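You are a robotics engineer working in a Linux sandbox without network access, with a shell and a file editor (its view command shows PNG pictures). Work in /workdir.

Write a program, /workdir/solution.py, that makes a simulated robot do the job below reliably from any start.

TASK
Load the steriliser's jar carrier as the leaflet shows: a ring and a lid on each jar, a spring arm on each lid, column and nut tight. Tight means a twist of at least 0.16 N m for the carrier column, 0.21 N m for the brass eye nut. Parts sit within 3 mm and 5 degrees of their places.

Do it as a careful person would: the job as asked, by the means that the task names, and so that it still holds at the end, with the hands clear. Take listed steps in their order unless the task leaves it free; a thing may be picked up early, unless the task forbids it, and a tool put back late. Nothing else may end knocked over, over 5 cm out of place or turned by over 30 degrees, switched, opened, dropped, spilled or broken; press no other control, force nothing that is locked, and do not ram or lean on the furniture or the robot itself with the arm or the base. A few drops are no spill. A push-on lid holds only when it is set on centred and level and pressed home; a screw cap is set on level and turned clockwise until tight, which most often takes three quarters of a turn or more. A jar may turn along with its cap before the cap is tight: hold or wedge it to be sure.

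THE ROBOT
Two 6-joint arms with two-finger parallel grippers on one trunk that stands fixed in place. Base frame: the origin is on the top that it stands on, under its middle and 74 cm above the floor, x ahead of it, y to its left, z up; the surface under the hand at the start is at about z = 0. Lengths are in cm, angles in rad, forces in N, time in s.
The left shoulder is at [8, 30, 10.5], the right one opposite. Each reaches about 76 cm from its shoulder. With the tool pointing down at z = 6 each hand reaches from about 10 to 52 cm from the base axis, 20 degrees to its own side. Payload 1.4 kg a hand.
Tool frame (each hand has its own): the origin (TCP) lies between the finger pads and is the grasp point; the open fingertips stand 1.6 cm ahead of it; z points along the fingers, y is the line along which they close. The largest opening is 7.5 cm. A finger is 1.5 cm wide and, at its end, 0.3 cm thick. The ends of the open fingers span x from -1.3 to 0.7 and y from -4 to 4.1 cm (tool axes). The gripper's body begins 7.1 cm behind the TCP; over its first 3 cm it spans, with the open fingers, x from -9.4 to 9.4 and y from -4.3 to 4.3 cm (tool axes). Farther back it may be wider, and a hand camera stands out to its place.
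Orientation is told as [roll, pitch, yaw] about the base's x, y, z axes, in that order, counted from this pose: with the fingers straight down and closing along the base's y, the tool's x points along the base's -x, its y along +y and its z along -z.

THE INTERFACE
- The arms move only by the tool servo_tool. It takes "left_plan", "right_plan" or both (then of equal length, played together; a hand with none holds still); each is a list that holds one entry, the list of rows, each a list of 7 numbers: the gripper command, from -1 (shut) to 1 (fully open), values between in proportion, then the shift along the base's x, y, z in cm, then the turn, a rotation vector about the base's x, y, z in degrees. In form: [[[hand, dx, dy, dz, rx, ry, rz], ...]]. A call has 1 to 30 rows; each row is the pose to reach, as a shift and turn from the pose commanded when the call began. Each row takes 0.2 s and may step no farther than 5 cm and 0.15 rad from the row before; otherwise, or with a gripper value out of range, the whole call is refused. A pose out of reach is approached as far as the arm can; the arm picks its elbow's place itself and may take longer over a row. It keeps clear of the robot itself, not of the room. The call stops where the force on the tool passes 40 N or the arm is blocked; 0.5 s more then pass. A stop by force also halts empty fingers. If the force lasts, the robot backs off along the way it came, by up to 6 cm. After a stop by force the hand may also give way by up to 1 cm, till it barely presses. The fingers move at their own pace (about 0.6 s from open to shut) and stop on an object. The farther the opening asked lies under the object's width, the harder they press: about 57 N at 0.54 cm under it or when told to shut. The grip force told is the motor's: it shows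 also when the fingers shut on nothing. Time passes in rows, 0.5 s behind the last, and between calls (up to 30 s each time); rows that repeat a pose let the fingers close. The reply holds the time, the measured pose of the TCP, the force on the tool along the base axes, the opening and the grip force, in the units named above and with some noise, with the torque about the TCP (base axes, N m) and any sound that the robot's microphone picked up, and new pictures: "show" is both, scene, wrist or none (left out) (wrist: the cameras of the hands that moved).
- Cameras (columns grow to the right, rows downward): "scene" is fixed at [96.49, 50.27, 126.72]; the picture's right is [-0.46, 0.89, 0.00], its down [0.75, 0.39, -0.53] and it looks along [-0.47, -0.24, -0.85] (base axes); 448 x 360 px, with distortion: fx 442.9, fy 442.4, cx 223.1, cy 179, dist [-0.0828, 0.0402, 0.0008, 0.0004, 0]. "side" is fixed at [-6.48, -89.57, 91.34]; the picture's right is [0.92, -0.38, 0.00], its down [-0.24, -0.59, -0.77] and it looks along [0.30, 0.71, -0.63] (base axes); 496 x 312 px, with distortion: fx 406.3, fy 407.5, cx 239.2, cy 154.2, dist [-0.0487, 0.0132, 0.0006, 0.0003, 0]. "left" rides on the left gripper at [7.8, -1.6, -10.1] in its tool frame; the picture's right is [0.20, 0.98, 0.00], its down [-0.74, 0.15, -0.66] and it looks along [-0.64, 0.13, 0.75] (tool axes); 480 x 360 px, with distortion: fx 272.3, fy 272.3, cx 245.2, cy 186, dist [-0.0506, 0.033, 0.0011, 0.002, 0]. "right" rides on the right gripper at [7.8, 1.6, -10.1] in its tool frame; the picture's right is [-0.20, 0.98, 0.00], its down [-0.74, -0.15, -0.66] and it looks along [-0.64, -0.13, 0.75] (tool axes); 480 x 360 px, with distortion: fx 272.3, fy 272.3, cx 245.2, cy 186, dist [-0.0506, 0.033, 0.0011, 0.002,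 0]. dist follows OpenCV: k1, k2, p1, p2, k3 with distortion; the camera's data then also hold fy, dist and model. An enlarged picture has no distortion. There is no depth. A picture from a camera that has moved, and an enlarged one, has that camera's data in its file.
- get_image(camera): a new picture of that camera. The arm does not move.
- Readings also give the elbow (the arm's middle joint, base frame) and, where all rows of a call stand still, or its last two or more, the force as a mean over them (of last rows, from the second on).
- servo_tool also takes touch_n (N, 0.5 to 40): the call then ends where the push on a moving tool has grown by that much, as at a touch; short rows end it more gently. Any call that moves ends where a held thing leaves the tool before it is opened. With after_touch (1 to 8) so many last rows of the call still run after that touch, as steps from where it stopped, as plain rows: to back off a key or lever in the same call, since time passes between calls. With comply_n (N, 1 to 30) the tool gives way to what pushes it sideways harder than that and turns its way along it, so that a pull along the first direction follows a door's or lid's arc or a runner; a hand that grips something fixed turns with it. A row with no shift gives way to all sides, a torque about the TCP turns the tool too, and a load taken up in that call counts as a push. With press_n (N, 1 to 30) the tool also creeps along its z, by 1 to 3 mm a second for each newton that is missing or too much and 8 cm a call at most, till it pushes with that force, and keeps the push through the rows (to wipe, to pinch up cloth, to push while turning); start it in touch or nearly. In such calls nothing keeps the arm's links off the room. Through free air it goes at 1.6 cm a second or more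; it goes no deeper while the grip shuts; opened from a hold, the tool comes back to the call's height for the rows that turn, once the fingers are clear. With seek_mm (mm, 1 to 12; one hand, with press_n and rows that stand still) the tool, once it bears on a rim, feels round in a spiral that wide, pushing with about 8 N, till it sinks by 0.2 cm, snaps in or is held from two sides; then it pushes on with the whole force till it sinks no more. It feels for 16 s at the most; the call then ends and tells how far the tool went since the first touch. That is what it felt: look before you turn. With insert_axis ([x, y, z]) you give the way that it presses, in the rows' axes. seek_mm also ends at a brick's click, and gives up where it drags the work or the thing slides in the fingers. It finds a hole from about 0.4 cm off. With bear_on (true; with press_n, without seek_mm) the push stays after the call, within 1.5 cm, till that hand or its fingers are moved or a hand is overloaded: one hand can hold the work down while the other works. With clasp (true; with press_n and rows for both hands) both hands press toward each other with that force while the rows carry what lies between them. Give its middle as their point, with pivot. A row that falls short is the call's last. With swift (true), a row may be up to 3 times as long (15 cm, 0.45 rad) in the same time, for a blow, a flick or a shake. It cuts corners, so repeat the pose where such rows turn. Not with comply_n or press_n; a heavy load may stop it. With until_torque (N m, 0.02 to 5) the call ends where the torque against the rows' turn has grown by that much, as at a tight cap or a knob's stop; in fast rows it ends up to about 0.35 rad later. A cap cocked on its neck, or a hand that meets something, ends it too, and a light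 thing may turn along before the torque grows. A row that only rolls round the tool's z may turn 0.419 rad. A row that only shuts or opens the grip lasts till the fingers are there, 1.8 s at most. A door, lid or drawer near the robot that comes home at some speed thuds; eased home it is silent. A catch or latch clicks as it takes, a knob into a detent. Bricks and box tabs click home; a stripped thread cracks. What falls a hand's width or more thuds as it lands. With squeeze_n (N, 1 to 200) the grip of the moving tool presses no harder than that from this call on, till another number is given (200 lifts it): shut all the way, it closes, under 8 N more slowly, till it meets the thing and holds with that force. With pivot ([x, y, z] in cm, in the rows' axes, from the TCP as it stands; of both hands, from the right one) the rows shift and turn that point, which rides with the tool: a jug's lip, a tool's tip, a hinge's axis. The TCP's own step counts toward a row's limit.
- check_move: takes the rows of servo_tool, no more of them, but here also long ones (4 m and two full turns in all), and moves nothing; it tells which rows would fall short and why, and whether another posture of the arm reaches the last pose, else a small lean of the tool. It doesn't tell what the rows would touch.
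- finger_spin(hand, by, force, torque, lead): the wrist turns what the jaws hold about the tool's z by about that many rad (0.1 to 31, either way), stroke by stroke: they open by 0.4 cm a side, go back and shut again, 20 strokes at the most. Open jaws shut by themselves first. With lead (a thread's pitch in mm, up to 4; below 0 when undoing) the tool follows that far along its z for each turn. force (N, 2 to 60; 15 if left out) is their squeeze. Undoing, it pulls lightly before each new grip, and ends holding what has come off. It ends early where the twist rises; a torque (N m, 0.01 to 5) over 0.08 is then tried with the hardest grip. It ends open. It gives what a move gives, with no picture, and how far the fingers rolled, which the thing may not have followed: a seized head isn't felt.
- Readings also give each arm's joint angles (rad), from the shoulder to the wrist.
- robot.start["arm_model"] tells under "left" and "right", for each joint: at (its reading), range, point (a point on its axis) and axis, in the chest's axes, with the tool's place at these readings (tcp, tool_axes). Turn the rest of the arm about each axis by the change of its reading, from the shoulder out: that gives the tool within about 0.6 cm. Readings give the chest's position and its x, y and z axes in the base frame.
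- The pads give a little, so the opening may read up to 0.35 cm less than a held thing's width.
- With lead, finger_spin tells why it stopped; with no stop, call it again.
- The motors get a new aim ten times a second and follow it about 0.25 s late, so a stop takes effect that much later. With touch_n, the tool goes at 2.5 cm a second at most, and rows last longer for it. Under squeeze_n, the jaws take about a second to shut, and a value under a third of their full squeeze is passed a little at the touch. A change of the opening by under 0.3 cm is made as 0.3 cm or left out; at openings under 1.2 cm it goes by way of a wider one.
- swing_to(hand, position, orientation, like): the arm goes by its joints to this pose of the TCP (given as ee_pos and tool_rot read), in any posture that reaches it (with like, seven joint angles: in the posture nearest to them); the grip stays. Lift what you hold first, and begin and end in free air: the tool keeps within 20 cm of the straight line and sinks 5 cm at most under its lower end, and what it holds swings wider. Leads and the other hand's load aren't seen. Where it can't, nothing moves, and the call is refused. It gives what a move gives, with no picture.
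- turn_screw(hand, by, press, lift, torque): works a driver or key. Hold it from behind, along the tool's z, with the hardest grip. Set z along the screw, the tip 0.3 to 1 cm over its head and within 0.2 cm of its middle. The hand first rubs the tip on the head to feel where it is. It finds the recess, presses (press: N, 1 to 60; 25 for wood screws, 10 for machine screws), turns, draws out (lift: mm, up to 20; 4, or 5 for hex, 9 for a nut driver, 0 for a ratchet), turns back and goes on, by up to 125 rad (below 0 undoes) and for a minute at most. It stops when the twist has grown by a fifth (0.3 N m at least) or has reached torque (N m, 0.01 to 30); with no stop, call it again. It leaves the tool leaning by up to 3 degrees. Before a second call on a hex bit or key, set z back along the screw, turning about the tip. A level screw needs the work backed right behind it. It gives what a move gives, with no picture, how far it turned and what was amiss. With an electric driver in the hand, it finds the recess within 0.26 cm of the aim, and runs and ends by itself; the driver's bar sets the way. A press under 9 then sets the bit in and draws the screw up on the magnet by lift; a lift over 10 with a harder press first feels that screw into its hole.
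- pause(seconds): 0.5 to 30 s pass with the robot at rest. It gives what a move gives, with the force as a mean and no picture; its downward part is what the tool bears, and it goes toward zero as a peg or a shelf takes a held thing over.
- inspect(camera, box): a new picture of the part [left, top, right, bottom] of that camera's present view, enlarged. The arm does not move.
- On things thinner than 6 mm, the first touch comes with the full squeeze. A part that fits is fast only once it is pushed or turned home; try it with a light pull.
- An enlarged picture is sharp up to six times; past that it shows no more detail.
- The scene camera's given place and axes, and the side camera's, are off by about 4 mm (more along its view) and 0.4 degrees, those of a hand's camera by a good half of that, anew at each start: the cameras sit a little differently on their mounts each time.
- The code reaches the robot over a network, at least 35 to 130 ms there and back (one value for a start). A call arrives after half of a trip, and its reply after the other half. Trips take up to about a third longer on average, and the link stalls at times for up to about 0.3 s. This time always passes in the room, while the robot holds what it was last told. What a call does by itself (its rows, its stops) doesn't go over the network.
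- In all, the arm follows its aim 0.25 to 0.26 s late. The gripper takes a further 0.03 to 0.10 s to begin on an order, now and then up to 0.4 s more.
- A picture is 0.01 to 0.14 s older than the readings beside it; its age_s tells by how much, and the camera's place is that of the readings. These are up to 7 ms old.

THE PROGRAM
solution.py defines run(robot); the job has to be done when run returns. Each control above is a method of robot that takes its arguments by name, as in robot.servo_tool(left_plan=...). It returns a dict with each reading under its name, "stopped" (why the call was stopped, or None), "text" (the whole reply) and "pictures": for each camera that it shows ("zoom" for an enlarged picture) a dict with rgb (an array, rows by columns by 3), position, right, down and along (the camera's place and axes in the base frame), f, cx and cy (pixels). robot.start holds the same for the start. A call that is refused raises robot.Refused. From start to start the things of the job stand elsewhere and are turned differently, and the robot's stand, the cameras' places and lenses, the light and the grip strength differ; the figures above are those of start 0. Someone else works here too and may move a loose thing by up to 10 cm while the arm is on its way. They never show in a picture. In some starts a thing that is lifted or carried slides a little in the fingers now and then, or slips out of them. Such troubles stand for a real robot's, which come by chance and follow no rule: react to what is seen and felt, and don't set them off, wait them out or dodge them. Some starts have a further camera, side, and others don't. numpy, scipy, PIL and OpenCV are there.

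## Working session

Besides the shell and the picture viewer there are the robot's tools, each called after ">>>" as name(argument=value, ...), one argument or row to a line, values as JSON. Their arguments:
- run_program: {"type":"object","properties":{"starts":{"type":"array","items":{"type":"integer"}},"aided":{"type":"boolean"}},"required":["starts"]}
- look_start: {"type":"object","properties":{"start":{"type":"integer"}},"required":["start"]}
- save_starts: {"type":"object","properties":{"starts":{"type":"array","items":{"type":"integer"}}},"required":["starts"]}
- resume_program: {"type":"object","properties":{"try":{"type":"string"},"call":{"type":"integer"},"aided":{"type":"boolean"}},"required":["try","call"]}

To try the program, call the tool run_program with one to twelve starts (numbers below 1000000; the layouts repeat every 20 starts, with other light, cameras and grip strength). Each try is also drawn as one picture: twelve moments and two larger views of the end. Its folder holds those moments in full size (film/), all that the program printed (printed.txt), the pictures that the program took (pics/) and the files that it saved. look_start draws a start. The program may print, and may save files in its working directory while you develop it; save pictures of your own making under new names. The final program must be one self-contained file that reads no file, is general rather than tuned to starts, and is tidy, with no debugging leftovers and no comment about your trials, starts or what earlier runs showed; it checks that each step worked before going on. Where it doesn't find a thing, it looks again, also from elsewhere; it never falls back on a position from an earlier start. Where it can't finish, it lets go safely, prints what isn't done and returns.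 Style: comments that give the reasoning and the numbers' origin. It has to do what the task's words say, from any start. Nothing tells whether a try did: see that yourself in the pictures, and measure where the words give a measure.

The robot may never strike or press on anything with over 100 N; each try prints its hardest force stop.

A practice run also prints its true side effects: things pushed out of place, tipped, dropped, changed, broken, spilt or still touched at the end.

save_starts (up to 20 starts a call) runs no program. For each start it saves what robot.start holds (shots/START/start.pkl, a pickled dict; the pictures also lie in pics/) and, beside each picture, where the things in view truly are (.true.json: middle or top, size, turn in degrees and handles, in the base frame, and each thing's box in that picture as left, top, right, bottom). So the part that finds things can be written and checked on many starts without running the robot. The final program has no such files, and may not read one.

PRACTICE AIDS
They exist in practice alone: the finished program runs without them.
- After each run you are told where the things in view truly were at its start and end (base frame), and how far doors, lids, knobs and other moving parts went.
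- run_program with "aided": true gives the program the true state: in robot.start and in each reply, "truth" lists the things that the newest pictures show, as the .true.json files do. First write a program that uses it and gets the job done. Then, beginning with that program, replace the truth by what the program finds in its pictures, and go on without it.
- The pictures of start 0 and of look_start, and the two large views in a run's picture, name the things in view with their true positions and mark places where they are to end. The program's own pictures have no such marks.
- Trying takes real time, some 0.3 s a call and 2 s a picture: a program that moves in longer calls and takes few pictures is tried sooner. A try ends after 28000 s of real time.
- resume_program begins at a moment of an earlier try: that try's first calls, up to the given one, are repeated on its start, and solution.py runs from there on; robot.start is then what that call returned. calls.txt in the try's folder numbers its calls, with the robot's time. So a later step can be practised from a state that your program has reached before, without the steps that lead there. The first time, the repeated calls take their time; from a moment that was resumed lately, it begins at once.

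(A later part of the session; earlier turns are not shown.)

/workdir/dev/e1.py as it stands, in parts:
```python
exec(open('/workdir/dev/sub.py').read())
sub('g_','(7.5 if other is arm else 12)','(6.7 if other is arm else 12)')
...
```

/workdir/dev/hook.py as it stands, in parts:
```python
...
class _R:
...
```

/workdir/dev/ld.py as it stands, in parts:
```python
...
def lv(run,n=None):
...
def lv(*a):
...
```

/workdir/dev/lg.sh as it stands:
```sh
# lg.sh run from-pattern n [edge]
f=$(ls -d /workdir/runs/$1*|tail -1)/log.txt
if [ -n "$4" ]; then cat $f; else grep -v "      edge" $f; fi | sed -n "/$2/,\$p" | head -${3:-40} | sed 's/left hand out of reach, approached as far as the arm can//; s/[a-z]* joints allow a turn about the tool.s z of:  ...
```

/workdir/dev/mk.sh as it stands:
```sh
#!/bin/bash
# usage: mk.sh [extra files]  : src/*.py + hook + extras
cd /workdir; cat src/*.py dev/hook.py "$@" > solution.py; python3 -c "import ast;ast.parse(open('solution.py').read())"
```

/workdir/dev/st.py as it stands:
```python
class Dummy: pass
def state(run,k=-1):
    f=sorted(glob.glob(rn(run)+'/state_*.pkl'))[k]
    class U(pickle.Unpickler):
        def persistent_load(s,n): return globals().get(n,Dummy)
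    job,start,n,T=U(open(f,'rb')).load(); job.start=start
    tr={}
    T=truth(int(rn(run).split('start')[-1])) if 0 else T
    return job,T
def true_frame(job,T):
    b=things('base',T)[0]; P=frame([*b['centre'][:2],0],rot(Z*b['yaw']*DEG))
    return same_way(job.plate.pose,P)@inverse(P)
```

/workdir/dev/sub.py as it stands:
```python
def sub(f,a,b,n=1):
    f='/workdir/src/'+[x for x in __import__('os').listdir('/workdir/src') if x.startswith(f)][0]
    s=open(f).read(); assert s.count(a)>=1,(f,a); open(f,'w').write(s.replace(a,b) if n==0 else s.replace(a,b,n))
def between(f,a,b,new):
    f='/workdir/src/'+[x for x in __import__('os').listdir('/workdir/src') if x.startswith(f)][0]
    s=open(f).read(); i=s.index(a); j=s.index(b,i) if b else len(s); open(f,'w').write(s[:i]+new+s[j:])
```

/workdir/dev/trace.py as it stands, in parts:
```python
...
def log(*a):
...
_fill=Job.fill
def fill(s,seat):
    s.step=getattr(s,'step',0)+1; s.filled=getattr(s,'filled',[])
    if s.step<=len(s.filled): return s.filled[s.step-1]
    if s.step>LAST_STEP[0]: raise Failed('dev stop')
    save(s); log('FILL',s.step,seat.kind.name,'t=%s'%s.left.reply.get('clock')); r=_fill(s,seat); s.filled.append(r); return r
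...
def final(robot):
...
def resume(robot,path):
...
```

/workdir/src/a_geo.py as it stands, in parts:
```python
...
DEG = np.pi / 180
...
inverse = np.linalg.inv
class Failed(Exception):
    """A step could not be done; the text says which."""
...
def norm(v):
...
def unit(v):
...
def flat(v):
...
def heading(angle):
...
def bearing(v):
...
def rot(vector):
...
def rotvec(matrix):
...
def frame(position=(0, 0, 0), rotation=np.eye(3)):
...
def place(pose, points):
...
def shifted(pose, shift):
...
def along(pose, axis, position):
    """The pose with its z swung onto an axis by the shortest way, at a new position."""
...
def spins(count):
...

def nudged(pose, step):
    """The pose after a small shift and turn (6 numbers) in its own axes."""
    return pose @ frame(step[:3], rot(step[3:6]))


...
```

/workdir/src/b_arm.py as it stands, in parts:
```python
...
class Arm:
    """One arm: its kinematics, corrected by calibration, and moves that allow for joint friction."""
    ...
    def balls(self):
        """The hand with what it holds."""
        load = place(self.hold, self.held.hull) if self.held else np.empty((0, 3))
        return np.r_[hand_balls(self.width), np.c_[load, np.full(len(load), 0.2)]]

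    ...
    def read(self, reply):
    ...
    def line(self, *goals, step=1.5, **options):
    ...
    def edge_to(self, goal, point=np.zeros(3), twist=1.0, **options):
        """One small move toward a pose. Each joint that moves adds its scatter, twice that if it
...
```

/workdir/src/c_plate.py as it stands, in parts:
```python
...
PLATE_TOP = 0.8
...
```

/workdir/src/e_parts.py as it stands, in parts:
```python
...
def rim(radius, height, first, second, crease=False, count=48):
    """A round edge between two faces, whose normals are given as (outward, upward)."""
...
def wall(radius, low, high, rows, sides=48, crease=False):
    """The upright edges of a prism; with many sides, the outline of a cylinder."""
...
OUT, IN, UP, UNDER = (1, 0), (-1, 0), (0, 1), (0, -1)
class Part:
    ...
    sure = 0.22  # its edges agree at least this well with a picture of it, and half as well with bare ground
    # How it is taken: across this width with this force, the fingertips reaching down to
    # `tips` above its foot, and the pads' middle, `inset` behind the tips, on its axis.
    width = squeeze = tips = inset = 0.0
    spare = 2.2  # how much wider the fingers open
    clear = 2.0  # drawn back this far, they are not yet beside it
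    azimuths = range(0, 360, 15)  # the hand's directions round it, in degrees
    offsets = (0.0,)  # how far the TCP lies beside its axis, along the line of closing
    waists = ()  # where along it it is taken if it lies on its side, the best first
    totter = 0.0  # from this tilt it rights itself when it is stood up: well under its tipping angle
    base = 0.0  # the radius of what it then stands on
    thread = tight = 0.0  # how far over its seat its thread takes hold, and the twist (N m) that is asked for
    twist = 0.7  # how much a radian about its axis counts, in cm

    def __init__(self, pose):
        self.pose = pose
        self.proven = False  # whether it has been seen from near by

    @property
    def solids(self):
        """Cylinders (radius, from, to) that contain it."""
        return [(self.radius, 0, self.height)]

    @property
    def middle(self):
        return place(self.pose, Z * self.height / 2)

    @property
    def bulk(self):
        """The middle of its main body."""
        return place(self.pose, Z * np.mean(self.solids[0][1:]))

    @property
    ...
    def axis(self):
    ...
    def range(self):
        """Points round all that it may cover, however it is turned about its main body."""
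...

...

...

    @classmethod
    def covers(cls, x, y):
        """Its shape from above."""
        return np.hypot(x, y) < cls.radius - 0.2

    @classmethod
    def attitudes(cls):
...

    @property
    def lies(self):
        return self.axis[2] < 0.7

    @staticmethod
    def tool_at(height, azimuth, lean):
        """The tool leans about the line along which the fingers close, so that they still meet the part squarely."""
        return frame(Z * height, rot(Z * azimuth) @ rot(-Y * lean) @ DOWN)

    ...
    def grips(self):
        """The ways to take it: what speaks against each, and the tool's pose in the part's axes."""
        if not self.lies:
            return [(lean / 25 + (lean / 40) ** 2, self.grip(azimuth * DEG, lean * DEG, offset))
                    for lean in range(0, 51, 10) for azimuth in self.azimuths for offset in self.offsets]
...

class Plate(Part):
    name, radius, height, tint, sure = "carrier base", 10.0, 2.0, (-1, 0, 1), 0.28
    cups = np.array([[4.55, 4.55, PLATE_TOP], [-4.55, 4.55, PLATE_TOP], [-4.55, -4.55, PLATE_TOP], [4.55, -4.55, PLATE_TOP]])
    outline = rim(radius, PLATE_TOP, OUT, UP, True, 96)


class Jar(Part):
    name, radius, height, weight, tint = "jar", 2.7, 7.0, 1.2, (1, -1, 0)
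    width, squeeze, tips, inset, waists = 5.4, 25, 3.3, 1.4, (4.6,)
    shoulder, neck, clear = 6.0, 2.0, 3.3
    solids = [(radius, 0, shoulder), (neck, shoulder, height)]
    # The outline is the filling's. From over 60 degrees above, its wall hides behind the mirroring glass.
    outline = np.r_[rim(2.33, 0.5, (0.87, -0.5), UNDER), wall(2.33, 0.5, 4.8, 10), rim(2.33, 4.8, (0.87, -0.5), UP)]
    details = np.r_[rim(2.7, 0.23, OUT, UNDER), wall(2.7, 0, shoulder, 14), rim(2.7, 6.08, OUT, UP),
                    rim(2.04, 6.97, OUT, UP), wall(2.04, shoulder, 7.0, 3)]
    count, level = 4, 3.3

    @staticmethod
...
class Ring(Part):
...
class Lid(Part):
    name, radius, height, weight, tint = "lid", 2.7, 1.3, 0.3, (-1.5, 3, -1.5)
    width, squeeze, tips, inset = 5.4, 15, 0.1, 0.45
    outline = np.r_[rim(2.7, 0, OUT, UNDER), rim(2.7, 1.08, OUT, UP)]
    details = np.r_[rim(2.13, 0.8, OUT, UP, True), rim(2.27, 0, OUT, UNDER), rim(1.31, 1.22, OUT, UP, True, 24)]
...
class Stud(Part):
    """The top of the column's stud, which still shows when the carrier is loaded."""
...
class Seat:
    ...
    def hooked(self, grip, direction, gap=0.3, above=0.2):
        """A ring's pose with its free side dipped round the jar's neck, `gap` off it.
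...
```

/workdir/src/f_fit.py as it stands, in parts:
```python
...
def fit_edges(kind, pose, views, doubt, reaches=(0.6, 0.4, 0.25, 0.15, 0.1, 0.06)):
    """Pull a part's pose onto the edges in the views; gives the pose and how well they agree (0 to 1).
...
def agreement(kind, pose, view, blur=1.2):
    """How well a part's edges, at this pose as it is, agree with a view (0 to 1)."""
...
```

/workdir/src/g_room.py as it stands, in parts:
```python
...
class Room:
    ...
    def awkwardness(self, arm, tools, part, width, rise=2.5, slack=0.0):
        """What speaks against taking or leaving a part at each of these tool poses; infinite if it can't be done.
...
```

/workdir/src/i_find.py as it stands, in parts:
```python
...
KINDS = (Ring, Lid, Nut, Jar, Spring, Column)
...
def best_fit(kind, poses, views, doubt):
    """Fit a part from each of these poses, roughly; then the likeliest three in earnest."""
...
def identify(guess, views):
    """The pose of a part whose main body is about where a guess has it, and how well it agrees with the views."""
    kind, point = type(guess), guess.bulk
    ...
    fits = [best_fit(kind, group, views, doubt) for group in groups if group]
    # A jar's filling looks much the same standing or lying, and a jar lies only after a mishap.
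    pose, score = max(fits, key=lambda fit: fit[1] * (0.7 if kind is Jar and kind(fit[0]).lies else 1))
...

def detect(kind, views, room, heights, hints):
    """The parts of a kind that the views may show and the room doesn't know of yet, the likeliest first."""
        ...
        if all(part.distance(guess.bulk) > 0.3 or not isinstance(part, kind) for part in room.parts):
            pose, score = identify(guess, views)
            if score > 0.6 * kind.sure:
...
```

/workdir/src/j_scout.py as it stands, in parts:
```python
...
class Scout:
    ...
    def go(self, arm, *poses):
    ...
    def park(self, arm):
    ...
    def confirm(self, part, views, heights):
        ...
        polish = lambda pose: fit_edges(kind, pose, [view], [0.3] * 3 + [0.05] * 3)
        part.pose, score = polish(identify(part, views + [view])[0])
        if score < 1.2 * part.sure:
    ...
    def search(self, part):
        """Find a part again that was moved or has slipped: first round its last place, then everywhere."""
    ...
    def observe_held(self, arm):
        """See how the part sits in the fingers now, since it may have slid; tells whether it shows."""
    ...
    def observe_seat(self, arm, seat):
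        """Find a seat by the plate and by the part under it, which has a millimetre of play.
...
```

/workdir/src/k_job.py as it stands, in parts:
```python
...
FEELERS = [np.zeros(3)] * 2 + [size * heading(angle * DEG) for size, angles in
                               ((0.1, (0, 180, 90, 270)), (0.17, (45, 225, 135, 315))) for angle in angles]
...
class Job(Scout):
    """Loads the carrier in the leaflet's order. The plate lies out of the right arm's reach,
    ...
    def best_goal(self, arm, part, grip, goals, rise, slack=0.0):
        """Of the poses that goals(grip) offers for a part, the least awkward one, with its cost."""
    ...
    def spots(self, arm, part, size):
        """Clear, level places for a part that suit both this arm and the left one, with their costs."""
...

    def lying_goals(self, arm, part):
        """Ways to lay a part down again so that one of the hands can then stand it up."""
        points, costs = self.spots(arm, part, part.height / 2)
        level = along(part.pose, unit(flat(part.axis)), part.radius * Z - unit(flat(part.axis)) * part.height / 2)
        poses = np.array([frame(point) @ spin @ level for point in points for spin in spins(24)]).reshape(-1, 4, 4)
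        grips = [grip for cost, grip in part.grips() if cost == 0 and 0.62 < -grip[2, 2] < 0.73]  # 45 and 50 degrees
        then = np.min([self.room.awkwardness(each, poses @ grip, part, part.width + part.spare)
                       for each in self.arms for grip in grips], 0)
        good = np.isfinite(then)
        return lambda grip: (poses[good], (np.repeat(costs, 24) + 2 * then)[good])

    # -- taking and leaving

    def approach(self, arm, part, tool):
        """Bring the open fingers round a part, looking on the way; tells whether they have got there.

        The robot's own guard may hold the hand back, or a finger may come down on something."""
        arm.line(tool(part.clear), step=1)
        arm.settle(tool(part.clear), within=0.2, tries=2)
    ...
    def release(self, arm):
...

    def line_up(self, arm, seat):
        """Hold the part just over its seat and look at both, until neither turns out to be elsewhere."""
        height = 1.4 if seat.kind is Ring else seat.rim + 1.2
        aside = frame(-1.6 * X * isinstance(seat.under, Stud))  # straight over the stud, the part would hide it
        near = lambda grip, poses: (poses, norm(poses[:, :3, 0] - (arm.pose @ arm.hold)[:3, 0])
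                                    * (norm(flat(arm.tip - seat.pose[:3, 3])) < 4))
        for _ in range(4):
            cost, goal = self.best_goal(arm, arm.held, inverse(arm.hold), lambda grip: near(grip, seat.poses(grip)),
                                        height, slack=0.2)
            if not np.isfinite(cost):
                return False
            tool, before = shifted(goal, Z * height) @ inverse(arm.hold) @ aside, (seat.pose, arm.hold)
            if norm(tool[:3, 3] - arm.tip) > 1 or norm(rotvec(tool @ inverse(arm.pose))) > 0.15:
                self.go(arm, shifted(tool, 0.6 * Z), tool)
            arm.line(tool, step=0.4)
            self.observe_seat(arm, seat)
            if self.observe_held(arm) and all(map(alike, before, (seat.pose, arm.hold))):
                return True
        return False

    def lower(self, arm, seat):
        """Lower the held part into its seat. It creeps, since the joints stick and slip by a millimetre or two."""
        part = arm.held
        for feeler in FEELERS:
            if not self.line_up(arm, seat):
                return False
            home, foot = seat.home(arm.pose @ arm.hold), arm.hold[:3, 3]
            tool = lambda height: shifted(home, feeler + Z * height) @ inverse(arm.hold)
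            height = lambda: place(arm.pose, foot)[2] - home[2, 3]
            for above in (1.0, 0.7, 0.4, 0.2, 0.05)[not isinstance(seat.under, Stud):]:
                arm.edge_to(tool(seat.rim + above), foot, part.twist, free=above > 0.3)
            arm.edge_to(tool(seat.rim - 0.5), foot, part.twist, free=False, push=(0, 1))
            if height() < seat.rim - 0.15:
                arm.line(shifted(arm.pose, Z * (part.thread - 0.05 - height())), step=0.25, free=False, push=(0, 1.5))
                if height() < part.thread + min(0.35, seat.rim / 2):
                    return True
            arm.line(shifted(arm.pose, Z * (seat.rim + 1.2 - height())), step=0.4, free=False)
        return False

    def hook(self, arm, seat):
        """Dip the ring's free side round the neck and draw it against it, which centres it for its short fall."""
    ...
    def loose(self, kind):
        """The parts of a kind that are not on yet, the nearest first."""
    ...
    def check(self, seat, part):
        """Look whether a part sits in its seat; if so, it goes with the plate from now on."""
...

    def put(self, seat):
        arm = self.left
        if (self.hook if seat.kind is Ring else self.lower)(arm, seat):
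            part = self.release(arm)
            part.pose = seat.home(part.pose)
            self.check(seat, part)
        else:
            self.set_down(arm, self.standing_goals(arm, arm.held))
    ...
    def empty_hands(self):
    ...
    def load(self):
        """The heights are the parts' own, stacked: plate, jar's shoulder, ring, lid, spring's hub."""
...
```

```bash
cd /workdir; cat > dev/t20.py <<'E'
# replay every search for a part of a kind: detect on the scan's views, confirm on the close one
exec(open('/workdir/dev/ld.py').read()); exec(open('/workdir/dev/st.py').read())
import re,time
KN={k.name:k for k in KINDS}; k=KN[sys.argv[1]]
for run in sys.argv[2:]:
  for run in sorted(glob.glob('/workdir/runs/%s*'%run)):
    L=open(run+'/log.txt').read().split('\n'); S=sorted(glob.glob(run+'/state_*.pkl'))
    for i,l in enumerate(L):
        s=re.search(r'#(\d+) v(\d+) SEARCH %s \[([^\]]*)\]'%k.name,l)
        m=s and [m for x in L[i+1:i+4] if (m:=re.search(r'v(\d+) +confirm (%s) (True|False) [\d.]+ \[([^\]]*)\].*err \[([^\]]*)\] true tilt (\d+)'%k.name,x))]
        if not m or 'DROP' not in L[i-2]: continue
        m=m[0]; job,T=state(run,max(j for j,f in enumerate(S) if int(f[-8:-4])<=int(s[1])))
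        vs=[lv(run,n) for n in range(int(s[2])+1,int(m[1]))][-5:]; v=lv(run,int(m[1])); c=np.array(m[4].split(),float)-np.array(m[5].split(),float)
        last=np.array(s[3].split(),float); part=min((p for p in job.room.parts if isinstance(p,k)),key=lambda p:norm(p.middle-last))
        job.go=lambda *a:None; job.make_way=lambda a:None; Arm.look=lambda s,p=None:v; job.scan=lambda *a:vs; job.survey=lambda:None
        before=list(job.room.parts); t=time.time(); job.search(part); p=[p for p in job.room.parts if p not in before]
        print(run[-3:],s[1],'was',m[5],'tt',m[6],'->',[(x.middle-c,round(between(x.axis,Z)/DEG),round(agreement(k,x.pose,v),2)) for x in p],'%.0fs'%(time.time()-t),flush=True)
E
python3 - <<'E'
exec(open('dev/sub.py').read())
sub('e_','''    @classmethod
    def attitudes(cls):
        """How it may stand: level, or with one side on the edge of a mat; or it lies."""
        tilts = [(0, 1), (14, 6)] + [(90, 12)] * bool(cls.waists)
        return [rot(heading(2 * np.pi * i / count) * tilt * DEG) for tilt, count in tilts for i in range(count)]
''','''    @classmethod
    def attitudes(cls):
        """How it may be turned: it stands level, or with one side on the edge of a mat, or it has fallen over."""
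        tilts = [(0, 1), (14, 6)] + [(tilt, 12) for tilt in cls.fallen]
        return [rot(heading(2 * np.pi * i / count) * tilt * DEG) for tilt, count in tilts for i in range(count)]
''')
sub('e_','''    waists = ()  # where''','''    fallen = ()  # the tilts (degrees) at which it may come to rest after a fall
    waists = ()  # where''')
sub('e_','''    count, level = 4, 3.3
''','''    count, level, fallen = 4, 3.3, (72, 90, 108)  # it may lie across a cup's rim
''')
between('i_','''    # A jar's filling looks much''','''def detect''','''    # Some parts lie only after a mishap, and then look much as they do standing.
    pose, score = max(fits, key=lambda fit: fit[1] * (0.7 if kind.fallen and kind(fit[0]).lies else 1))
    if kind is Jar and kind(pose).lies:
        # The filling fits as well end for end; only the glass round it tells the ends apart.
        return max((pose, score), fit_edges(kind, pose @ end_for_end(sum(kind.filling)), views, doubt), key=lambda fit: fit[1])
    if kind is not Column:
        return pose, score
    # The column's long edges also fit some way along itself, and end for end: only its stud tells the ends apart.
    fits = [best_fit(kind, [pose @ frame(Z * slide) for slide in (0, -1.2, 1.2, -2.4, 2.4)], views, doubt)]
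    if kind(pose).lies:
        fits.append(fit_edges(kind, fits[0][0] @ end_for_end(kind.body), views, doubt))
    return max(fits, key=lambda fit: sum(agreement(Stud, fit[0] @ frame(Z * (kind.height - below)), view)
                                         for below in (Stud.height, 2 * Stud.height) for view in views))


''')
sub('a_','''def nudged(''','''def end_for_end(length):
    """The pose that swaps the origin with the point this far along z."""
    return frame(Z * length, rot(X * np.pi))


def nudged(''')
sub('e_','''    shoulder, neck, clear = 6.0, 2.0, 3.3
''','''    shoulder, neck, filling, clear = 6.0, 2.0, (0.5, 4.8), 3.3
''')
sub('e_','''np.r_[rim(2.33, 0.5, (0.87, -0.5), UNDER), wall(2.33, 0.5, 4.8, 10), rim(2.33, 4.8, (0.87, -0.5), UP)]''','''np.r_[rim(2.33, filling[0], (0.87, -0.5), UNDER), wall(2.33, *filling, 10), rim(2.33, filling[1], (0.87, -0.5), UP)]''')
E
time python3 dev/t20.py jar 043 2>&1 | sed 's/  */ /g; s/array//g'
```

```text
121 394 was 0.07 1.02 0.36 tt 75 -> [(([ 0.01, 0.02, -0.27]), 75, np.float64(0.48))] 5s
121 571 was 0.03 0.02 -0.22 tt 0 -> [(([ 0.03, 0.02, -0.22]), 2, np.float64(0.62))] 4s
122 456 was -0.11 -0.12 -0.17 tt 90 -> [(([-0.11, -0.12, -0.17]), 90, np.float64(0.45))] 5s
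123 394 was 0.17 -0.01 -0.21 tt 0 -> [(([ 0.17, -0.01, -0.21]), 0, np.float64(0.56))] 5s
124 488 was 0.77 1.07 -0.06 tt 119 -> [(([ 0.21, 0.16, -0.29]), 119, np.float64(0.42))] 6s
126 415 was -0.12 0.32 0.04 tt 75 -> [(([-0.12, 0.32, 0.04]), 12, np.float64(0.27))] 3s
128 413 was -0.01 0.18 -0.28 tt 0 -> [(([-0.01, 0.18, -0.28]), 3, np.float64(0.5))] 4s
128 464 was 0.03 -0.09 -0.2 tt 90 -> [(([ 0.03, -0.09, -0.2 ]), 89, np.float64(0.4))] 6s
131 460 was 0.1 0.18 -0.22 tt 90 -> [(([ 0.1 , 0.18, -0.22]), 90, np.float64(0.42))] 4s
136 396 was 0.15 -0.03 -0.18 tt 90 -> [(([1.02, 0.12, 0.78]), 12, np.float64(0.31))] 5s
137 323 was 0.12 -0.03 -0.03 tt 90 -> [(([ 0.23, -0.02, -0.21]), 89, np.float64(0.42))] 6s
137 460 was 0.01 -1.72 -0.09 tt 90 -> [(([-0.14, -0.04, -0.09]), 90, np.float64(0.42))] 3s
139 508 was 0.08 -0.06 -0.28 tt 0 -> [(([ 0.08, -0.06, -0.28]), 0, np.float64(0.57))] 5s
real	1m2.157s
user	1m2.196s
sys	0m0.119s
```

```bash
cd /workdir; cat > dev/t21.py <<'E'
# standing against lying fits at every confirm of a kind
exec(open('/workdir/dev/ld.py').read()); exec(open('/workdir/dev/st.py').read())
import re,time
KN={k.name:k for k in KINDS}; k=KN[sys.argv[1]]; FITS=[]; _bf=best_fit
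def best_fit(*a): FITS.append(_bf(*a)); return FITS[-1]
for run in sys.argv[2:]:
  for run in sorted(glob.glob('/workdir/runs/%s*'%run)):
    L=open(run+'/log.txt').read().split('\n'); out=run[-3:]
    for i,l in enumerate(L):
        if 'SURVEY' in l: vs=[v for v in [lv(run,n) for n in range(int(l.split()[1][1:])+1,int(l.split()[1][1:])+21) if os.path.exists(run+'/views_%03d.pkl'%n)] if v.focal[0]<300]
        if 'SEARCH' in l: vs=[v for v in [lv(run,n) for n in range(int(l.split()[1][1:])+1,int(l.split()[1][1:])+6) if os.path.exists(run+'/views_%03d.pkl'%n)] if v.focal[0]<300]
        m=re.search(r'v(\d+) +confirm (%s) (True) [\d.]+ \[([^\]]*)\].*err \[([^\]]*)\] true tilt (\d+)'%k.name,l)
        if not m: continue
        v=lv(run,int(m[1])); p=np.array(m[4].split(),float); c=p-np.array(m[5].split(),float)
        g=k(frame(p-Z*k.height/2)); FITS.clear(); identify(g,vs+[v])
        pol=[fit_edges(k,f[0],[v],[.3]*3+[.05]*3)[1] for f in FITS[:2]]
        out+=' | %s%.2f %.2f'%('*%s* '%m[6] if int(m[6])>30 else '',FITS[1][1]/FITS[0][1],pol[1]/pol[0])
    print(out,flush=True)
E
(python3 dev/t21.py jar 043 > v/1.txt 2>&1 &  python3 dev/t21.py jar 042 > v/2.txt 2>&1; wait); cat v/1.txt v/2.txt
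```

```text
121 | 0.76 0.50 | 0.81 0.29 | 0.88 0.33 | 0.70 0.34 | *75* 1.40 1.78 | *107* 1.12 1.78 | 0.63 0.34
122 | 0.88 0.44 | 0.71 0.29 | 0.74 0.48 | 0.68 0.45 | *90* 1.74 2.18
123 | 0.78 0.34 | 0.79 0.30 | 0.51 0.21 | 0.62 0.29 | 0.71 0.48
124 | 0.91 0.50 | 0.68 0.25 | 0.59 0.31 | 0.62 0.26 | *119* 1.26 2.14 | *90* 1.75 2.82
126 | 0.90 0.53 | 0.73 0.36 | 0.71 0.30 | 0.80 0.41 | *75* 1.38 1.76 | *74* 1.30 1.48
128 | 0.76 0.47 | 0.88 0.34 | 0.75 0.31 | 0.78 0.34 | 0.67 0.50 | 0.71 0.87 | *90* 1.56 1.93
130 | 0.90 0.80 | 0.89 0.54 | 0.76 0.69 | 0.74 0.38
131 | 0.86 0.47 | 0.89 0.64 | 0.64 0.33 | 0.74 0.44 | *90* 1.69 2.49
132 | 0.80 0.32 | 0.81 0.57 | 0.77 0.67 | 0.69 0.31
136 | 0.84 0.38 | 0.76 0.35 | 0.79 0.50 | 0.90 0.36 | *90* 1.36 1.69
137 | 0.95 0.58 | 0.73 0.32 | 0.73 0.44 | 0.71 0.35 | *90* 1.64 2.43 | *90* 1.76 4.27
139 | 0.86 0.52 | 0.67 0.33 | 0.75 0.70 | 0.66 0.57 | 0.76 0.52
103 | 0.87 0.37 | 0.70 0.45 | 0.74 0.59 | 0.62 0.32
104 | 0.82 0.38 | 0.73 0.29 | 0.65 0.28 | 0.75 0.35
105 | 0.90 0.55 | 0.82 0.40 | 0.73 0.39 | 0.65 0.36
107 | 0.74 0.48 | 0.88 0.53 | 0.82 0.32 | 0.70 0.27
109 | 0.70 0.31 | 0.67 0.34 | 0.69 0.36 | 0.72 0.32
112 | 0.84 0.28 | 0.72 0.32 | 0.78 0.37 | 0.67 0.51
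113 | 0.71 0.32 | 0.80 0.42 | 0.55 0.30 | 0.68 0.35
114 | 0.60 0.22 | 0.76 0.41 | 0.71 0.28 | 0.61 0.24
115 | 0.72 0.36 | 0.66 0.32 | 0.60 0.50 | 0.60 0.33
117 | 0.78 0.60 | 0.75 0.28 | 0.81 0.31 | 0.56 0.30
118 | 0.77 0.35 | 0.76 0.30 | 0.91 0.50 | 0.73 0.31 | 0.72 0.32
120 | 1.12 0.68 | 0.73 0.28 | 0.74 0.60 | 0.70 0.30
```

```bash
cd /workdir; python3 - <<'E'
exec(open('dev/sub.py').read())
between('i_','''    # Some parts lie only after a mishap''','''def detect''','''    if kind is Jar:
        # The filling fits as well end for end; only the glass round it tells the ends apart.
        fits.append(fit_edges(kind, fits[1][0] @ end_for_end(sum(kind.filling)), views, doubt))
    # Some parts lie only after a mishap, and from afar look much the same then.
    fits.sort(key=lambda fit: -fit[1] * (0.7 if kind.fallen and kind(fit[0]).lies else 1))
    if kind is not Column:
        return fits
    # The column's long edges also fit some way along itself, and end for end: only its stud tells the ends apart.
    fits = [best_fit(kind, [fits[0][0] @ frame(Z * slide) for slide in (0, -1.2, 1.2, -2.4, 2.4)], views, doubt)]
    if kind(fits[0][0]).lies:
        fits.append(fit_edges(kind, fits[0][0] @ end_for_end(kind.body), views, doubt))
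    return [max(fits, key=lambda fit: sum(agreement(Stud, fit[0] @ frame(Z * (kind.height - below)), view)
                                          for below in (Stud.height, 2 * Stud.height) for view in views))]


''')
sub('i_','''"""The pose of a part whose main body is about where a guess has it, and how well it agrees with the views."""''','''"""Poses of a part whose main body is about where a guess has it, the likeliest first, and how well they agree."""''')
sub('i_','''pose, score = identify(guess, views)''','''pose, score = identify(guess, views)[0]''')
sub('j_','''part.pose, score = polish(identify(part, views + [view])[0])''','''part.pose, score = max((polish(pose) for pose, _ in identify(part, views + [view])), key=lambda fit: fit[1])''')
E
(python3 dev/t20.py jar 043 2>&1 | sed 's/  */ /g; s/array//g; s/np.float64//' > v/1.txt & python3 dev/t19.py $(ls runs | grep -e ^041 -e ^042 | tr '\n' ' ') > v/2.txt 2>&1; wait); cat v/1.txt v/2.txt; bash dev/lg.sh 041_start93 "SEARCH ring" 12
```

```text
121 394 was 0.07 1.02 0.36 tt 75 -> [(([ 0.01, 0.02, -0.27]), 75, (0.48))] 5s
121 571 was 0.03 0.02 -0.22 tt 0 -> [(([ 0.03, 0.02, -0.22]), 2, (0.62))] 4s
122 456 was -0.11 -0.12 -0.17 tt 90 -> [(([-0.11, -0.12, -0.17]), 90, (0.45))] 5s
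123 394 was 0.17 -0.01 -0.21 tt 0 -> [(([ 0.17, -0.01, -0.21]), 0, (0.56))] 5s
124 488 was 0.77 1.07 -0.06 tt 119 -> [(([-0.22, -0.05, -0.24]), 108, (0.37))] 5s
126 415 was -0.12 0.32 0.04 tt 75 -> [(([-0.06, 0.08, -0.18]), 73, (0.48))] 3s
128 413 was -0.01 0.18 -0.28 tt 0 -> [(([-0.01, 0.18, -0.28]), 3, (0.5))] 4s
128 464 was 0.03 -0.09 -0.2 tt 90 -> [(([ 0.03, -0.09, -0.2 ]), 89, (0.4))] 6s
131 460 was 0.1 0.18 -0.22 tt 90 -> [(([ 0.1 , 0.18, -0.22]), 90, (0.42))] 4s
136 396 was 0.15 -0.03 -0.18 tt 90 -> [(([ 0.14, -0.05, -0.11]), 89, (0.46))] 5s
137 323 was 0.12 -0.03 -0.03 tt 90 -> [(([ 0.23, -0.02, -0.21]), 89, (0.42))] 6s
137 460 was 0.01 -1.72 -0.09 tt 90 -> [(([-0.15, -0.04, -0.1 ]), 90, (0.42))] 3s
139 508 was 0.08 -0.06 -0.28 tt 0 -> [(([ 0.08, -0.06, -0.28]), 0, (0.57))] 5s
100 | eye nut 0.4 True 0.3 tilt 90/90 True 0.3 | column 0.3 True 0.2 tilt 91/90 True 0.2
101 | eye nut 1.1 True 0.3 tilt 90/90 True 0.3 | column 0.5 True 0.3 tilt 90/90 True 0.2
102 | eye nut 1.3 True 0.2 tilt 89/90 True 0.2 | column 0.2 True 0.1 tilt 81/81 True 0.1
t86 | eye nut 2.4 True 0.2 tilt 90/90 True 0.2 | column 0.2 True 0.1 tilt 90/90 True 0.1
t88 | eye nut 0.6 True 0.1 tilt 91/90 True 0.1 | column 0.7 True 0.3 tilt 90/90 True 0.3
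t89 | eye nut 2.4 True 0.4 tilt 89/90 True 0.3 | column 0.1 True 0.3 tilt 89/90 True 0.2
t90 | eye nut 0.3 True 0.4 tilt 90/90 True 0.4 | column 0.4 True 0.4 tilt 90/90 True 0.4
t91 | eye nut 2.3 True 0.6 tilt 90/90 True 0.6 | column 0.2 True 0.1 tilt 90/90 True 0.1
t93 | eye nut 0.3 True 0.1 tilt 90/90 True 0.1 | column 0.2 True 0.4 tilt 89/90 True 0.4
t95 | eye nut 1.2 True 0.2 tilt 91/90 True 0.2 | column 0.3 True 0.2 tilt 89/90 True 0.2
t96 | eye nut 0.8 True 0.2 tilt 113/113 True 0.2 | column 0.3 True 0.3 tilt 90/90 True 0.3
t99 | eye nut 1.2 True 0.2 tilt 91/90 True 0.2 | column 0.2 True 0.2 tilt 92/92 True 0.3
103 | eye nut 0.8 True 0.2 tilt 91/90 True 0.2 | column 0.3 True 0.1 tilt 91/90 True 0.1
104 | eye nut 0.2 True 0.4 tilt 90/90 True 0.4 | column 0.4 True 0.4 tilt 99/100 True 0.4
105 | eye nut 1.7 True 0.7 tilt 90/90 True 0.7 | column 0.1 True 0.3 tilt 90/90 True 0.3
107 | eye nut 1.1 True 0.3 tilt 91/90 True 0.3 | column 0.6 True 0.3 tilt 96/95 True 0.3
109 | eye nut 0.7 True 0.5 tilt 90/90 True 0.5 | column 0.7 True 0.2 tilt 90/90 True 0.2
112 | eye nut 2.5 True 0.3 tilt 86/90 True 0.3 | column 0.3 True 0.1 tilt 83/83 True 0.1
113 | eye nut 0.3 True 0.1 tilt 90/90 True 0.1 | column 0.5 True 0.3 tilt 92/90 True 0.3
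114 | eye nut 0.3 True 0.3 tilt 91/90 True 0.3 | column 0.2 True 0.4 tilt 95/92 True 0.4
115 | eye nut 0.1 True 0.3 tilt 90/90 True 0.3 | column 0.3 True 0.2 tilt 90/90 True 0.2
117 | eye nut 0.3 True 0.0 tilt 90/90 True 0.0 | column 0.3 True 0.4 tilt 89/90 True 0.5
118 | eye nut 1.8 True 0.5 tilt 90/90 True 0.5 | column 0.5 True 0.2 tilt 90/90 True 0.2
120 | eye nut 0.4 True 0.2 tilt 90/90 True 0.2 | column 0.2 True 0.2 tilt 90/90 True 0.2
#647 v168 SEARCH ring [29.04 24.56 12.91]
#661 v174 confirm ring False .12 [35.95 14.68 5.57] moved 2.0 tilt 4.4 err [.65 .25 -1.43] tt 0
#663 v175 confirm ring False .03 [40.08 24.35 2.9] moved .7 tilt 8.4 err [3.09 1.21 -4.1] tt 0
#663 v175 SURVEY
#710 v196 confirm ring True .83 [26.38 16.01 6.88] moved 3.4 tilt .8 err [.09 .08 -.12] tt 0
#712 v197 confirm ring True .41 [37.5 24.97 2.72] moved 4.6 tilt 20.3 err [.51 1.83 -4.28] tt 0
#712 v197 take left spring [38.91 36.36 1.33] lean 0 tool z [0. -0. -1.]
#715 v198 see spring True .48 moved [.05 .11 .03] .1deg tilt .2 err [.18 .23 -.14] tt 0
#718 v199 see spring True .46 moved [.04 .02 .05] .5deg tilt .7 err [.22 .25 -.09] tt 0
#722 v199 shut w 2.74 gf 26.3 miss [.1 .06 .24] F [-2. -.6 .5] [-2. -1.4 1.2] dt 2.1
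#724 v200 see spring held True .56 moved [-.03 -.04 -.06] .4deg tilt .3 err [.18 .15 -.09] tt 0
#724 v200 took True w 2.74 [.15 0. .06]
```

```bash
cd /workdir; python3 - <<'E'
exec(open('dev/sub.py').read())
sub('e_','(72, 90, 108)  # it may lie across a cup\'s rim','(72, 90, 112)  # it may lie across a cup\'s rim')
sub('e_','''    @property
    def bottom(self):
        return place(self.pose, np.r_[self.outline, self.details][:, :3])[:, 2].min()
''','''    @property
    def shell(self):
        """Points on its edges, in its own axes."""
        return np.r_[self.outline, self.details][:, :3]

    @property
    def bottom(self):
        return place(self.pose, self.shell)[:, 2].min()
''')
sub('b_','place(self.hold, self.held.hull) if','place(self.hold, self.held.shell[::5]) if')
sub('e_','''        return self.axis[2] < 0.7
''','''        return self.axis[2] < 0.7

    @property
    def upside_down(self):
        return self.axis[2] < -0.8
''')
sub('e_','''        if not self.lies:
            return [(lean''','''        if self.upside_down:
            over = end_for_end(self.height)
            return [(cost, over @ grip) for cost, grip in type(self)(self.pose @ over).grips()]
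        if not self.lies:
            return [(lean''')
sub('e_','''class Plate(Part):''','''class Cup(Part):
    radius, height = 3.2, 1.2


class Plate(Part):''')
sub('e_','''    outline = rim(radius, PLATE_TOP, OUT, UP, True, 96)
''','''    outline = rim(radius, PLATE_TOP, OUT, UP, True, 96)
    solids = [(radius, 0, PLATE_TOP), (0.5, PLATE_TOP, height)]

    def distance(self, points):
        return np.min([super().distance(points), *(Cup(self.pose @ frame(cup)).distance(points) for cup in self.cups)], 0)
''')
sub('e_','''    width, squeeze, tips, inset = 5.4, 15, 0.1, 0.45
''','''    width, squeeze, tips, inset, waists = 5.4, 15, 0.1, 0.45, (0.7,)
    base, totter, fallen = radius, 15 * DEG, (90,)
''')
between('k_','''    def lying_goals''','''    # -- taking and leaving''','''    def lying_goals(self, arm, part):
        """Ways to lay a part on its side so that one of the hands can then stand it up."""
        points, costs = self.spots(arm, part, max(part.radius, part.height / 2))
        way = heading(bearing(part.axis))
        level = along(part.pose, way, part.radius * Z - way * part.height / 2)
        poses = np.array([frame(point) @ spin @ level for point in points for spin in spins(24)]).reshape(-1, 4, 4)
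        grips = [grip for cost, grip in type(part)(level).grips() if cost == 0 and 0.62 < -grip[2, 2] < 0.73]  # 45 and 50 degrees
        then = np.min([self.room.awkwardness(each, poses @ grip, part, part.width + part.spare)
                       for each in self.arms for grip in grips], 0)
        good, any_side = np.isfinite(then), part.upside_down

        def goals(grip):
            # It keeps the side that it lies on; from upside down, it comes to lie on the side that the fingers point to.
            roll = any_side * (bearing(-Z @ level[:3, :3]) - bearing(grip[:3, 2]))
            return poses[good] @ frame(rotation=rot(Z * roll)), (np.repeat(costs, 24) + 2 * then)[good]
        return goals

''')
between('k_','''    def line_up''','''    def nudge''','''    def line_up(self, arm, seat):
        """Hold the part just over its seat and look at both, until neither turns out to be elsewhere."""
        height = 1.4 if seat.kind is Ring else seat.rim + 1.2
        aside = frame(-1.6 * X * isinstance(seat.under, Stud))  # straight over the stud, the part would hide it
        near = lambda grip, poses: (poses, norm(poses[:, :3, 0] - (arm.pose @ arm.hold)[:3, 0])
                                    * (norm(flat(arm.tip - seat.pose[:3, 3])) < 4))
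        for _ in range(4):
            cost, goal = self.best_goal(arm, arm.held, inverse(arm.hold), lambda grip: near(grip, seat.poses(grip)),
                                        height, slack=0.2)
            if not np.isfinite(cost):
                break
            tool, before = shifted(goal, Z * height) @ inverse(arm.hold) @ aside, (seat.pose, arm.hold)
            if norm(tool[:3, 3] - arm.tip) > 1 or norm(rotvec(tool @ inverse(arm.pose))) > 0.15:
                self.go(arm, shifted(tool, 0.6 * Z), tool)
            arm.line(tool, step=0.4)
            self.observe_seat(arm, seat)
            if self.observe_held(arm) and all(map(alike, before, (seat.pose, arm.hold))):
                return
        raise Failed(f"the {seat.kind.name} could not be lined up with its place")

    def lower(self, arm, seat):
        """Lower the held part into its seat. It creeps, since the joints stick and slip by a millimetre or two."""
        part = arm.held
        for feeler in FEELERS:
            self.line_up(arm, seat)
            home, foot = seat.home(arm.pose @ arm.hold), arm.hold[:3, 3]
            tool = lambda height: shifted(home, feeler + Z * height) @ inverse(arm.hold)
            height = lambda: place(arm.pose, foot)[2] - home[2, 3]
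            for above in (1.0, 0.7, 0.4, 0.2, 0.05)[not isinstance(seat.under, Stud):]:
                arm.edge_to(tool(seat.rim + above), foot, part.twist, free=above > 0.3)
            arm.edge_to(tool(seat.rim - 0.5), foot, part.twist, free=False, push=(0, 1))
            if height() < seat.rim - 0.15:
                arm.line(shifted(arm.pose, Z * (part.thread - 0.05 - height())), step=0.25, free=False, push=(0, 1.5))
                if height() < part.thread + min(0.35, seat.rim / 2):
                    return
            arm.line(shifted(arm.pose, Z * (seat.rim + 1.2 - height())), step=0.4, free=False)
        self.empty_hands()
        if seat.kind is Lid:
            # A lid looks almost the same upside down, but then it cannot go over the neck.
            part.pose = frame(flat(part.middle) + Z * self.room.ground.height(part.middle)) @ end_for_end(part.height)
        raise Failed(f"the {part.name} did not go down into its place")

    def hook(self, arm, seat):
        """Dip the ring's free side round the neck and draw it against it, which centres it for its short fall."""
        self.line_up(arm, seat)
        grip = inverse(arm.hold)
        pinch = unit(flat(place(grip, 1.1 * Z)))
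        direction = bearing((arm.pose @ arm.hold)[:3, :3] @ pinch)
        for gap, above in ((0.3, 1.1), (0.3, 0.7), (0.2, 0.4), (0.1, 0.25), (-0.05, 0.2), (-0.2, 0.2)):
            arm.edge_to(seat.hooked(grip, direction, gap, above) @ grip, place(arm.hold, -Ring.hole * pinch), 1.5,
                        free=gap > 0.15)

''')
between('k_','''    def put(self''','''    def fill''','''    def put(self, seat):
        (self.hook if seat.kind is Ring else self.lower)(self.left, seat)
        part = self.release(self.left)
        part.pose = seat.home(part.pose)
        self.check(seat, part)

''')
E
grep -n "line_up" dev/trace.py | cut -c1-100; sed -i "/traced(Job,'line_up'/d" dev/trace.py
for r in 123 124 130 131 136 128 139 126 137; do n=$(grep DROP runs/043_start$r/log.txt | tail -1 | sed 's/^#\([0-9]*\).*/\1/'); echo $r $n $(ls runs/043_start$r/state_* | tail -2); done; sed -n '755,762p' runs/043_start124/calls.txt | cut -c1-100; grep -l "def load" dev/*.py; sed -n 54,70p dev/hook.py | cut -c1-200
```

```text
47:traced(Job,'line_up',None,lambda s,x,r,a,seat:r or log('  line_up FAILED'))
123 668 runs/043_start123/state_0652.pkl runs/043_start123/state_0667.pkl
124 759 runs/043_start124/state_0746.pkl runs/043_start124/state_0758.pkl
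130 730 runs/043_start130/state_0716.pkl runs/043_start130/state_0729.pkl
131 755 runs/043_start131/state_0742.pkl runs/043_start131/state_0754.pkl
136 776 runs/043_start136/state_0763.pkl runs/043_start136/state_0775.pkl
128 818 runs/043_start128/state_0817.pkl runs/043_start128/state_0860.pkl
139 819 runs/043_start139/state_0805.pkl runs/043_start139/state_0818.pkl
126 414 runs/043_start126/state_0539.pkl runs/043_start126/state_0569.pkl
137 620 runs/043_start137/state_0619.pkl runs/043_start137/state_0661.pkl
755 1554.0 s servo_tool
756 1554.1 s inspect
757 1557.9 s servo_tool
758 1559.5 s servo_tool
759 1559.6 s get_image
760 1559.7 s inspect
761 1560.7 s servo_tool
762 1563.3 s servo_tool
dev/cam.py
dev/hook.py
def load(robot,path):
    class U(pickle.Unpickler):
        def persistent_load(s,n): return globals()[n]
    job,start,n,TRUTH[0]=U(open(path,'rb')).load()
    robot.__dict__['start']=start; robot.__dict__['n']=n; job.robot=job.left.robot=job.right.robot=robot
    return job
```

```bash
cd /workdir; cat > dev/res.py <<'E'

def run(robot):
    import glob
    now=robot.start; robot=_R(robot)
    c=[]
    for f in RES:
        class U(pickle.Unpickler):
            def persistent_load(s,n): return globals().get(n)
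        j=U(open(f,'rb')).load()[0]; c.append((abs(j.left.reply['clock']-now['clock'])+norm(np.array(j.left.reply['left_ee_pos'])-now['left_ee_pos']),f))
    log(sorted(c)[0]); job=resume(robot,min(c)[1])
    air=[p for p in job.loose(KINDS) if p.bottom>4]
    for p in air: job.search(p)
    n0=[len(job.room.parts)]; f0=Job.fill
    def fill(s,seat):
        if n0: del s.room.parts[n0.pop():]
        return f0(s,seat)
    Job.fill=fill; LAST_STEP[0]=len(job.filled)+MORE
    try: job.load(); print('loaded')
    except Failed as e: print('not done',e)
    for a in job.arms: job.park(a)
    final(robot)
E
cat > dev/rs.py <<'E'
MORE=1
RES=['/workdir/runs/043_start%s/state_%04d.pkl'%x for x in ((123,667),(124,758),(130,729),(131,754),(136,775),(128,817),(139,818),(121,881))]
E
ls runs/043_start121/state_0881.pkl runs/043_start126/state_04*; bash dev/mk.sh dev/trace.py dev/rs.py dev/res.py
```

```text
runs/043_start121/state_0881.pkl
runs/043_start126/state_0401.pkl
runs/043_start126/state_0413.pkl
runs/043_start126/state_0482.pkl
```

>>> resume_program(
  try="043_start124",
  call=758,
  aided=true,
)

```text
start 124: the program ran to its end; ended at 1801 s after 167 calls; force stops 0; side effects: none; picture: runs/044_start124/film.png
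truly, at the start (base frame, cm): round carrier base middle [30.9, 32.6, 1.0], turned -7.0 degrees; small cherry jar middle [9.9, 64.4, 3.5], turned -107.0 degrees; rubber jar ring middle [20.9, 8.9, 1.8], turned -85.0 degrees; glass jar lid middle [30.8, -1.4, 1.5], turned 27.0 degrees; small cherry jar middle [22.6, 60.8, 4.3], turned 77.0 degrees; rubber jar ring middle [21.8, -0.6, 1.8], turned -85.0 degrees; glass jar lid middle [31.1, -11.2, 1.5], turned -112.0 degrees; small cherry jar middle [32.7, 68.3, 4.3], turned 5.0 degrees; rubber jar ring middle [22.6, -10.0, 1.8], turned -85.0 degrees; glass jar lid middle [40.4, 12.6, 1.5], turned 81.0 degrees; small cherry jar middle [44.1, 70.5, 4.3], turned 18.0 degrees; rubber jar ring middle [29.9, 9.7, 1.8], turned -85.0 degrees; glass jar lid middle [44.0, 0.5, 1.5], turned 29.0 degrees; four-armed lid spring middle [36.7, 51.1, 1.5], turned -16.0 degrees; carrier column middle [14.6, 56.9, 1.5], turned -139.0 degrees; brass eye nut middle [40.6, -13.0, 2.2], turned 52.0 degrees
truly, at the end (base frame, cm): 
the lid did not go down into its place
not done dev stop
```

```bash
cd /workdir; bash dev/lg.sh 044_start124 "set down" 60 | grep -v -e plate -e under
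```

```text
#884 v39 set down lid
#886 v40 see lid held True .35 moved [-.02 -.16 -.04] .3deg tilt .2 err [-.07 .27 .31] tt 178
#893 v41 see lid True .37 moved [0. -.09 .23] 3.2deg tilt 3.2 
#893 v41 !! lower Failed the lid did not go down into its place
#893 v41 take left lid [30.86 -1.44 1.29] lean 10 tool z [-.06 -.22 -.97]
#897 v42 see lid True .40 moved [.4 .1 .24] 2.6deg tilt .7 
#901 v43 see lid True .42 moved [-.1 -.07 .04] .1deg tilt .6 
#904 v43 shut w 5.3 gf 9.4 miss [.1 -.02 .05] F [-1.8 1. -1.4] [-1.3 1.5 .2] dt 3.1
#906 v44 see lid held True .41 moved [-.03 .06 -.01] .3deg tilt .5 
#906 v44 took True w 5.3 [.05 -.04 .06]
#906 v44 put lid
#911 v47 see lid held True .37 moved [-.08 -.02 -.03] .5deg tilt .9 
#917 v47 lowered None [-.01 -.06 -.08] [-.3 -.6 -.5]
#922 v49 see lid True .45 moved [-.07 .02 -.12] .0deg tilt .0 
#922 v49 check lid True off [-.07 .01 -.1] [-0. .05 -0.]
```

```bash
cd /workdir; sed -i 's/LAST_STEP\[0\]=len(job.filled)+MORE/LAST_STEP[0]=max(len(job.filled)+1,MORE)/' dev/res.py; sed -i 's/MORE=1$/MORE=13/' dev/rs.py; bash dev/mk.sh dev/trace.py dev/rs.py dev/res.py
```

```text
(no output)
```

>>> resume_program(
  try="043_start124",
  call=758,
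  aided=true,
)

```text
start 124: the program ran to its end; ended at 2008 s after 290 calls; force stops 0; side effects: none; picture: runs/045_start124/film.png
truly, at the start (base frame, cm): round carrier base middle [30.9, 32.6, 1.0], turned -7.0 degrees; small cherry jar middle [9.9, 64.4, 3.5], turned -107.0 degrees; rubber jar ring middle [20.9, 8.9, 1.8], turned -85.0 degrees; glass jar lid middle [30.8, -1.4, 1.5], turned 27.0 degrees; small cherry jar middle [22.6, 60.8, 4.3], turned 77.0 degrees; rubber jar ring middle [21.8, -0.6, 1.8], turned -85.0 degrees; glass jar lid middle [31.1, -11.2, 1.5], turned -112.0 degrees; small cherry jar middle [32.7, 68.3, 4.3], turned 5.0 degrees; rubber jar ring middle [22.6, -10.0, 1.8], turned -85.0 degrees; glass jar lid middle [40.4, 12.6, 1.5], turned 81.0 degrees; small cherry jar middle [44.1, 70.5, 4.3], turned 18.0 degrees; rubber jar ring middle [29.9, 9.7, 1.8], turned -85.0 degrees; glass jar lid middle [44.0, 0.5, 1.5], turned 29.0 degrees; four-armed lid spring middle [36.7, 51.1, 1.5], turned -16.0 degrees; carrier column middle [14.6, 56.9, 1.5], turned -139.0 degrees; brass eye nut middle [40.6, -13.0, 2.2], turned 52.0 degrees
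truly, at the end (base frame, cm): round carrier base middle [30.9, 32.6, 1.0], turned -7.0 degrees; small cherry jar middle [36.0, 36.6, 4.3], turned 159.0 degrees; rubber jar ring middle [36.1, 36.6, 7.0], turned -113.0 degrees; glass jar lid middle [36.0, 36.5, 7.8], turned 123.0 degrees; small cherry jar middle [25.9, 28.7, 4.3], turned -4.0 degrees; rubber jar ring middle [27.0, 37.6, 7.0], turned 77.0 degrees; glass jar lid middle [26.9, 37.6, 7.8], turned -119.0 degrees; small cherry jar middle [34.9, 27.7, 4.3], turned -109.0 degrees; rubber jar ring middle [26.0, 28.7, 7.0], turned 33.0 degrees; glass jar lid middle [25.9, 28.7, 7.8], turned -18.0 degrees; small cherry jar middle [27.0, 37.6, 4.3], turned -67.0 degrees; rubber jar ring middle [34.9, 27.7, 7.0], turned -72.0 degrees; glass jar lid middle [34.8, 27.6, 7.8], turned 7.0 degrees; four-armed lid spring middle [36.7, 51.1, 1.5], turned -16.0 degrees; carrier column middle [30.9, 32.6, 6.1], turned -96.0 degrees; brass eye nut middle [40.4, -13.1, 2.2], turned 52.0 degrees
the lid did not go down into its place
not done dev stop
```

```bash
cd /workdir; bash dev/lg.sh 045_start124 "FILL 13" 60 | grep -v -e plate -e under
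```

```text
#977 v65 FILL 13 lid t=1882.9
#977 v65 take left lid [9.49 54.8 .65] lean 130 tool z [.66 .38 -.64]
#980 v66 see lid True .47 moved [-.12 .08 -0.] .4deg tilt 179.6 
#982 v67 see lid True .40 moved [.04 -.05 -.02] .1deg tilt 179.6 
#985 v67 shut w 5.33 gf 11.1 miss [-.07 -.03 .01] F [-.6 .1 -1.3] [-.9 .7 -.1] dt 2.6
#987 v68 see lid held True .50 moved [.01 0. .02] .1deg tilt 178.6 err [-.2 .25 -0.] tt 179
#987 v68 took True w 5.33 [-.07 -0. .06]
#987 v68 set down lid
#990 v69 see lid held True .47 moved [-.08 -.01 0.] 1.2deg tilt 91.4 err [-.18 .27 .13] tt 90
#997 v70 see lid True .44 moved [.08 -.37 .02] .6deg tilt 90.2 err [-.19 .24 .1] tt 90
#997 v70 take left lid [3.7 54.58 2.8] lean 55 tool z [-.58 -0. -.82]
#1001 v71 see lid True .34 moved [.2 .01 -.01] .4deg tilt 90.0 err [.01 .25 .08] tt 90
#1004 v72 see lid True .34 moved [.03 -.01 0.] .2deg tilt 89.9 err [.04 .24 .08] tt 90
#1007 v72 shut w 5.28 gf 9.8 miss [-.01 -0. -.03] F [-.8 -1.5 -.9] [0. -.4 -.2] dt 2.8
#1009 v73 see lid held True .52 moved [-.11 -.17 1.04] 2.5deg tilt 92.3 err [-.03 .03 1.13] tt 90
#1009 v73 took True w 5.28 [.71 -.17 -.84]
#1009 v73 set down lid
#1011 v74 see lid held True .55 moved [-.02 -.01 .03] .3deg tilt 14.9 err [-1.04 -.4 .23] tt 13
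#1018 v75 see lid True .40 moved [1.03 .7 .06] 1.2deg tilt 1.2 err [-.15 .25 .01] tt 0
#1018 v75 take left lid [4.53 55.7 .71] lean 10 tool z [.05 .19 -.98]
#1021 v76 see lid True .46 moved [.13 .07 .01] 1.4deg tilt .4 err [-.02 .32 .01] tt 0
#1023 v77 see lid True .45 moved [.04 .01 -.01] .4deg tilt .5 err [.01 .33 0.] tt 0
#1026 v77 shut w 5.33 gf 14.3 miss [-.04 .11 .06] F [.5 -.5 -.7] [.8 -.5 -.5] dt 2.6
#1028 v78 see lid held True .41 moved [-.05 .02 .01] .3deg tilt .9 err [-.06 .34 .06] tt 0
#1028 v78 took True w 5.33 [.08 .05 .04]
#1028 v78 put lid
#1034 v81 see lid held True .41 moved [.02 -.06 -.03] .2deg tilt .4 err [.03 .1 -.03] tt 1
#1040 v81 lowered None [.02 -.01 -.08] [1.3 -.3 0.]
#1045 v83 see lid True .52 moved [.01 -.03 -.13] .0deg tilt .0 err [.01 .03 -.12] tt 0
#1045 v83 check lid True off [.02 -.02 -.12] [-.01 .02 0.]
```

```bash
cd /workdir; cat >> dev/rs.py <<'E'
RES+=['/workdir/runs/043_start126/state_0413.pkl']
E
sed -i 's/MORE=13$/MORE=1/' dev/rs.py; bash dev/mk.sh dev/trace.py dev/rs.py dev/res.py
```

```text
(no output)
```

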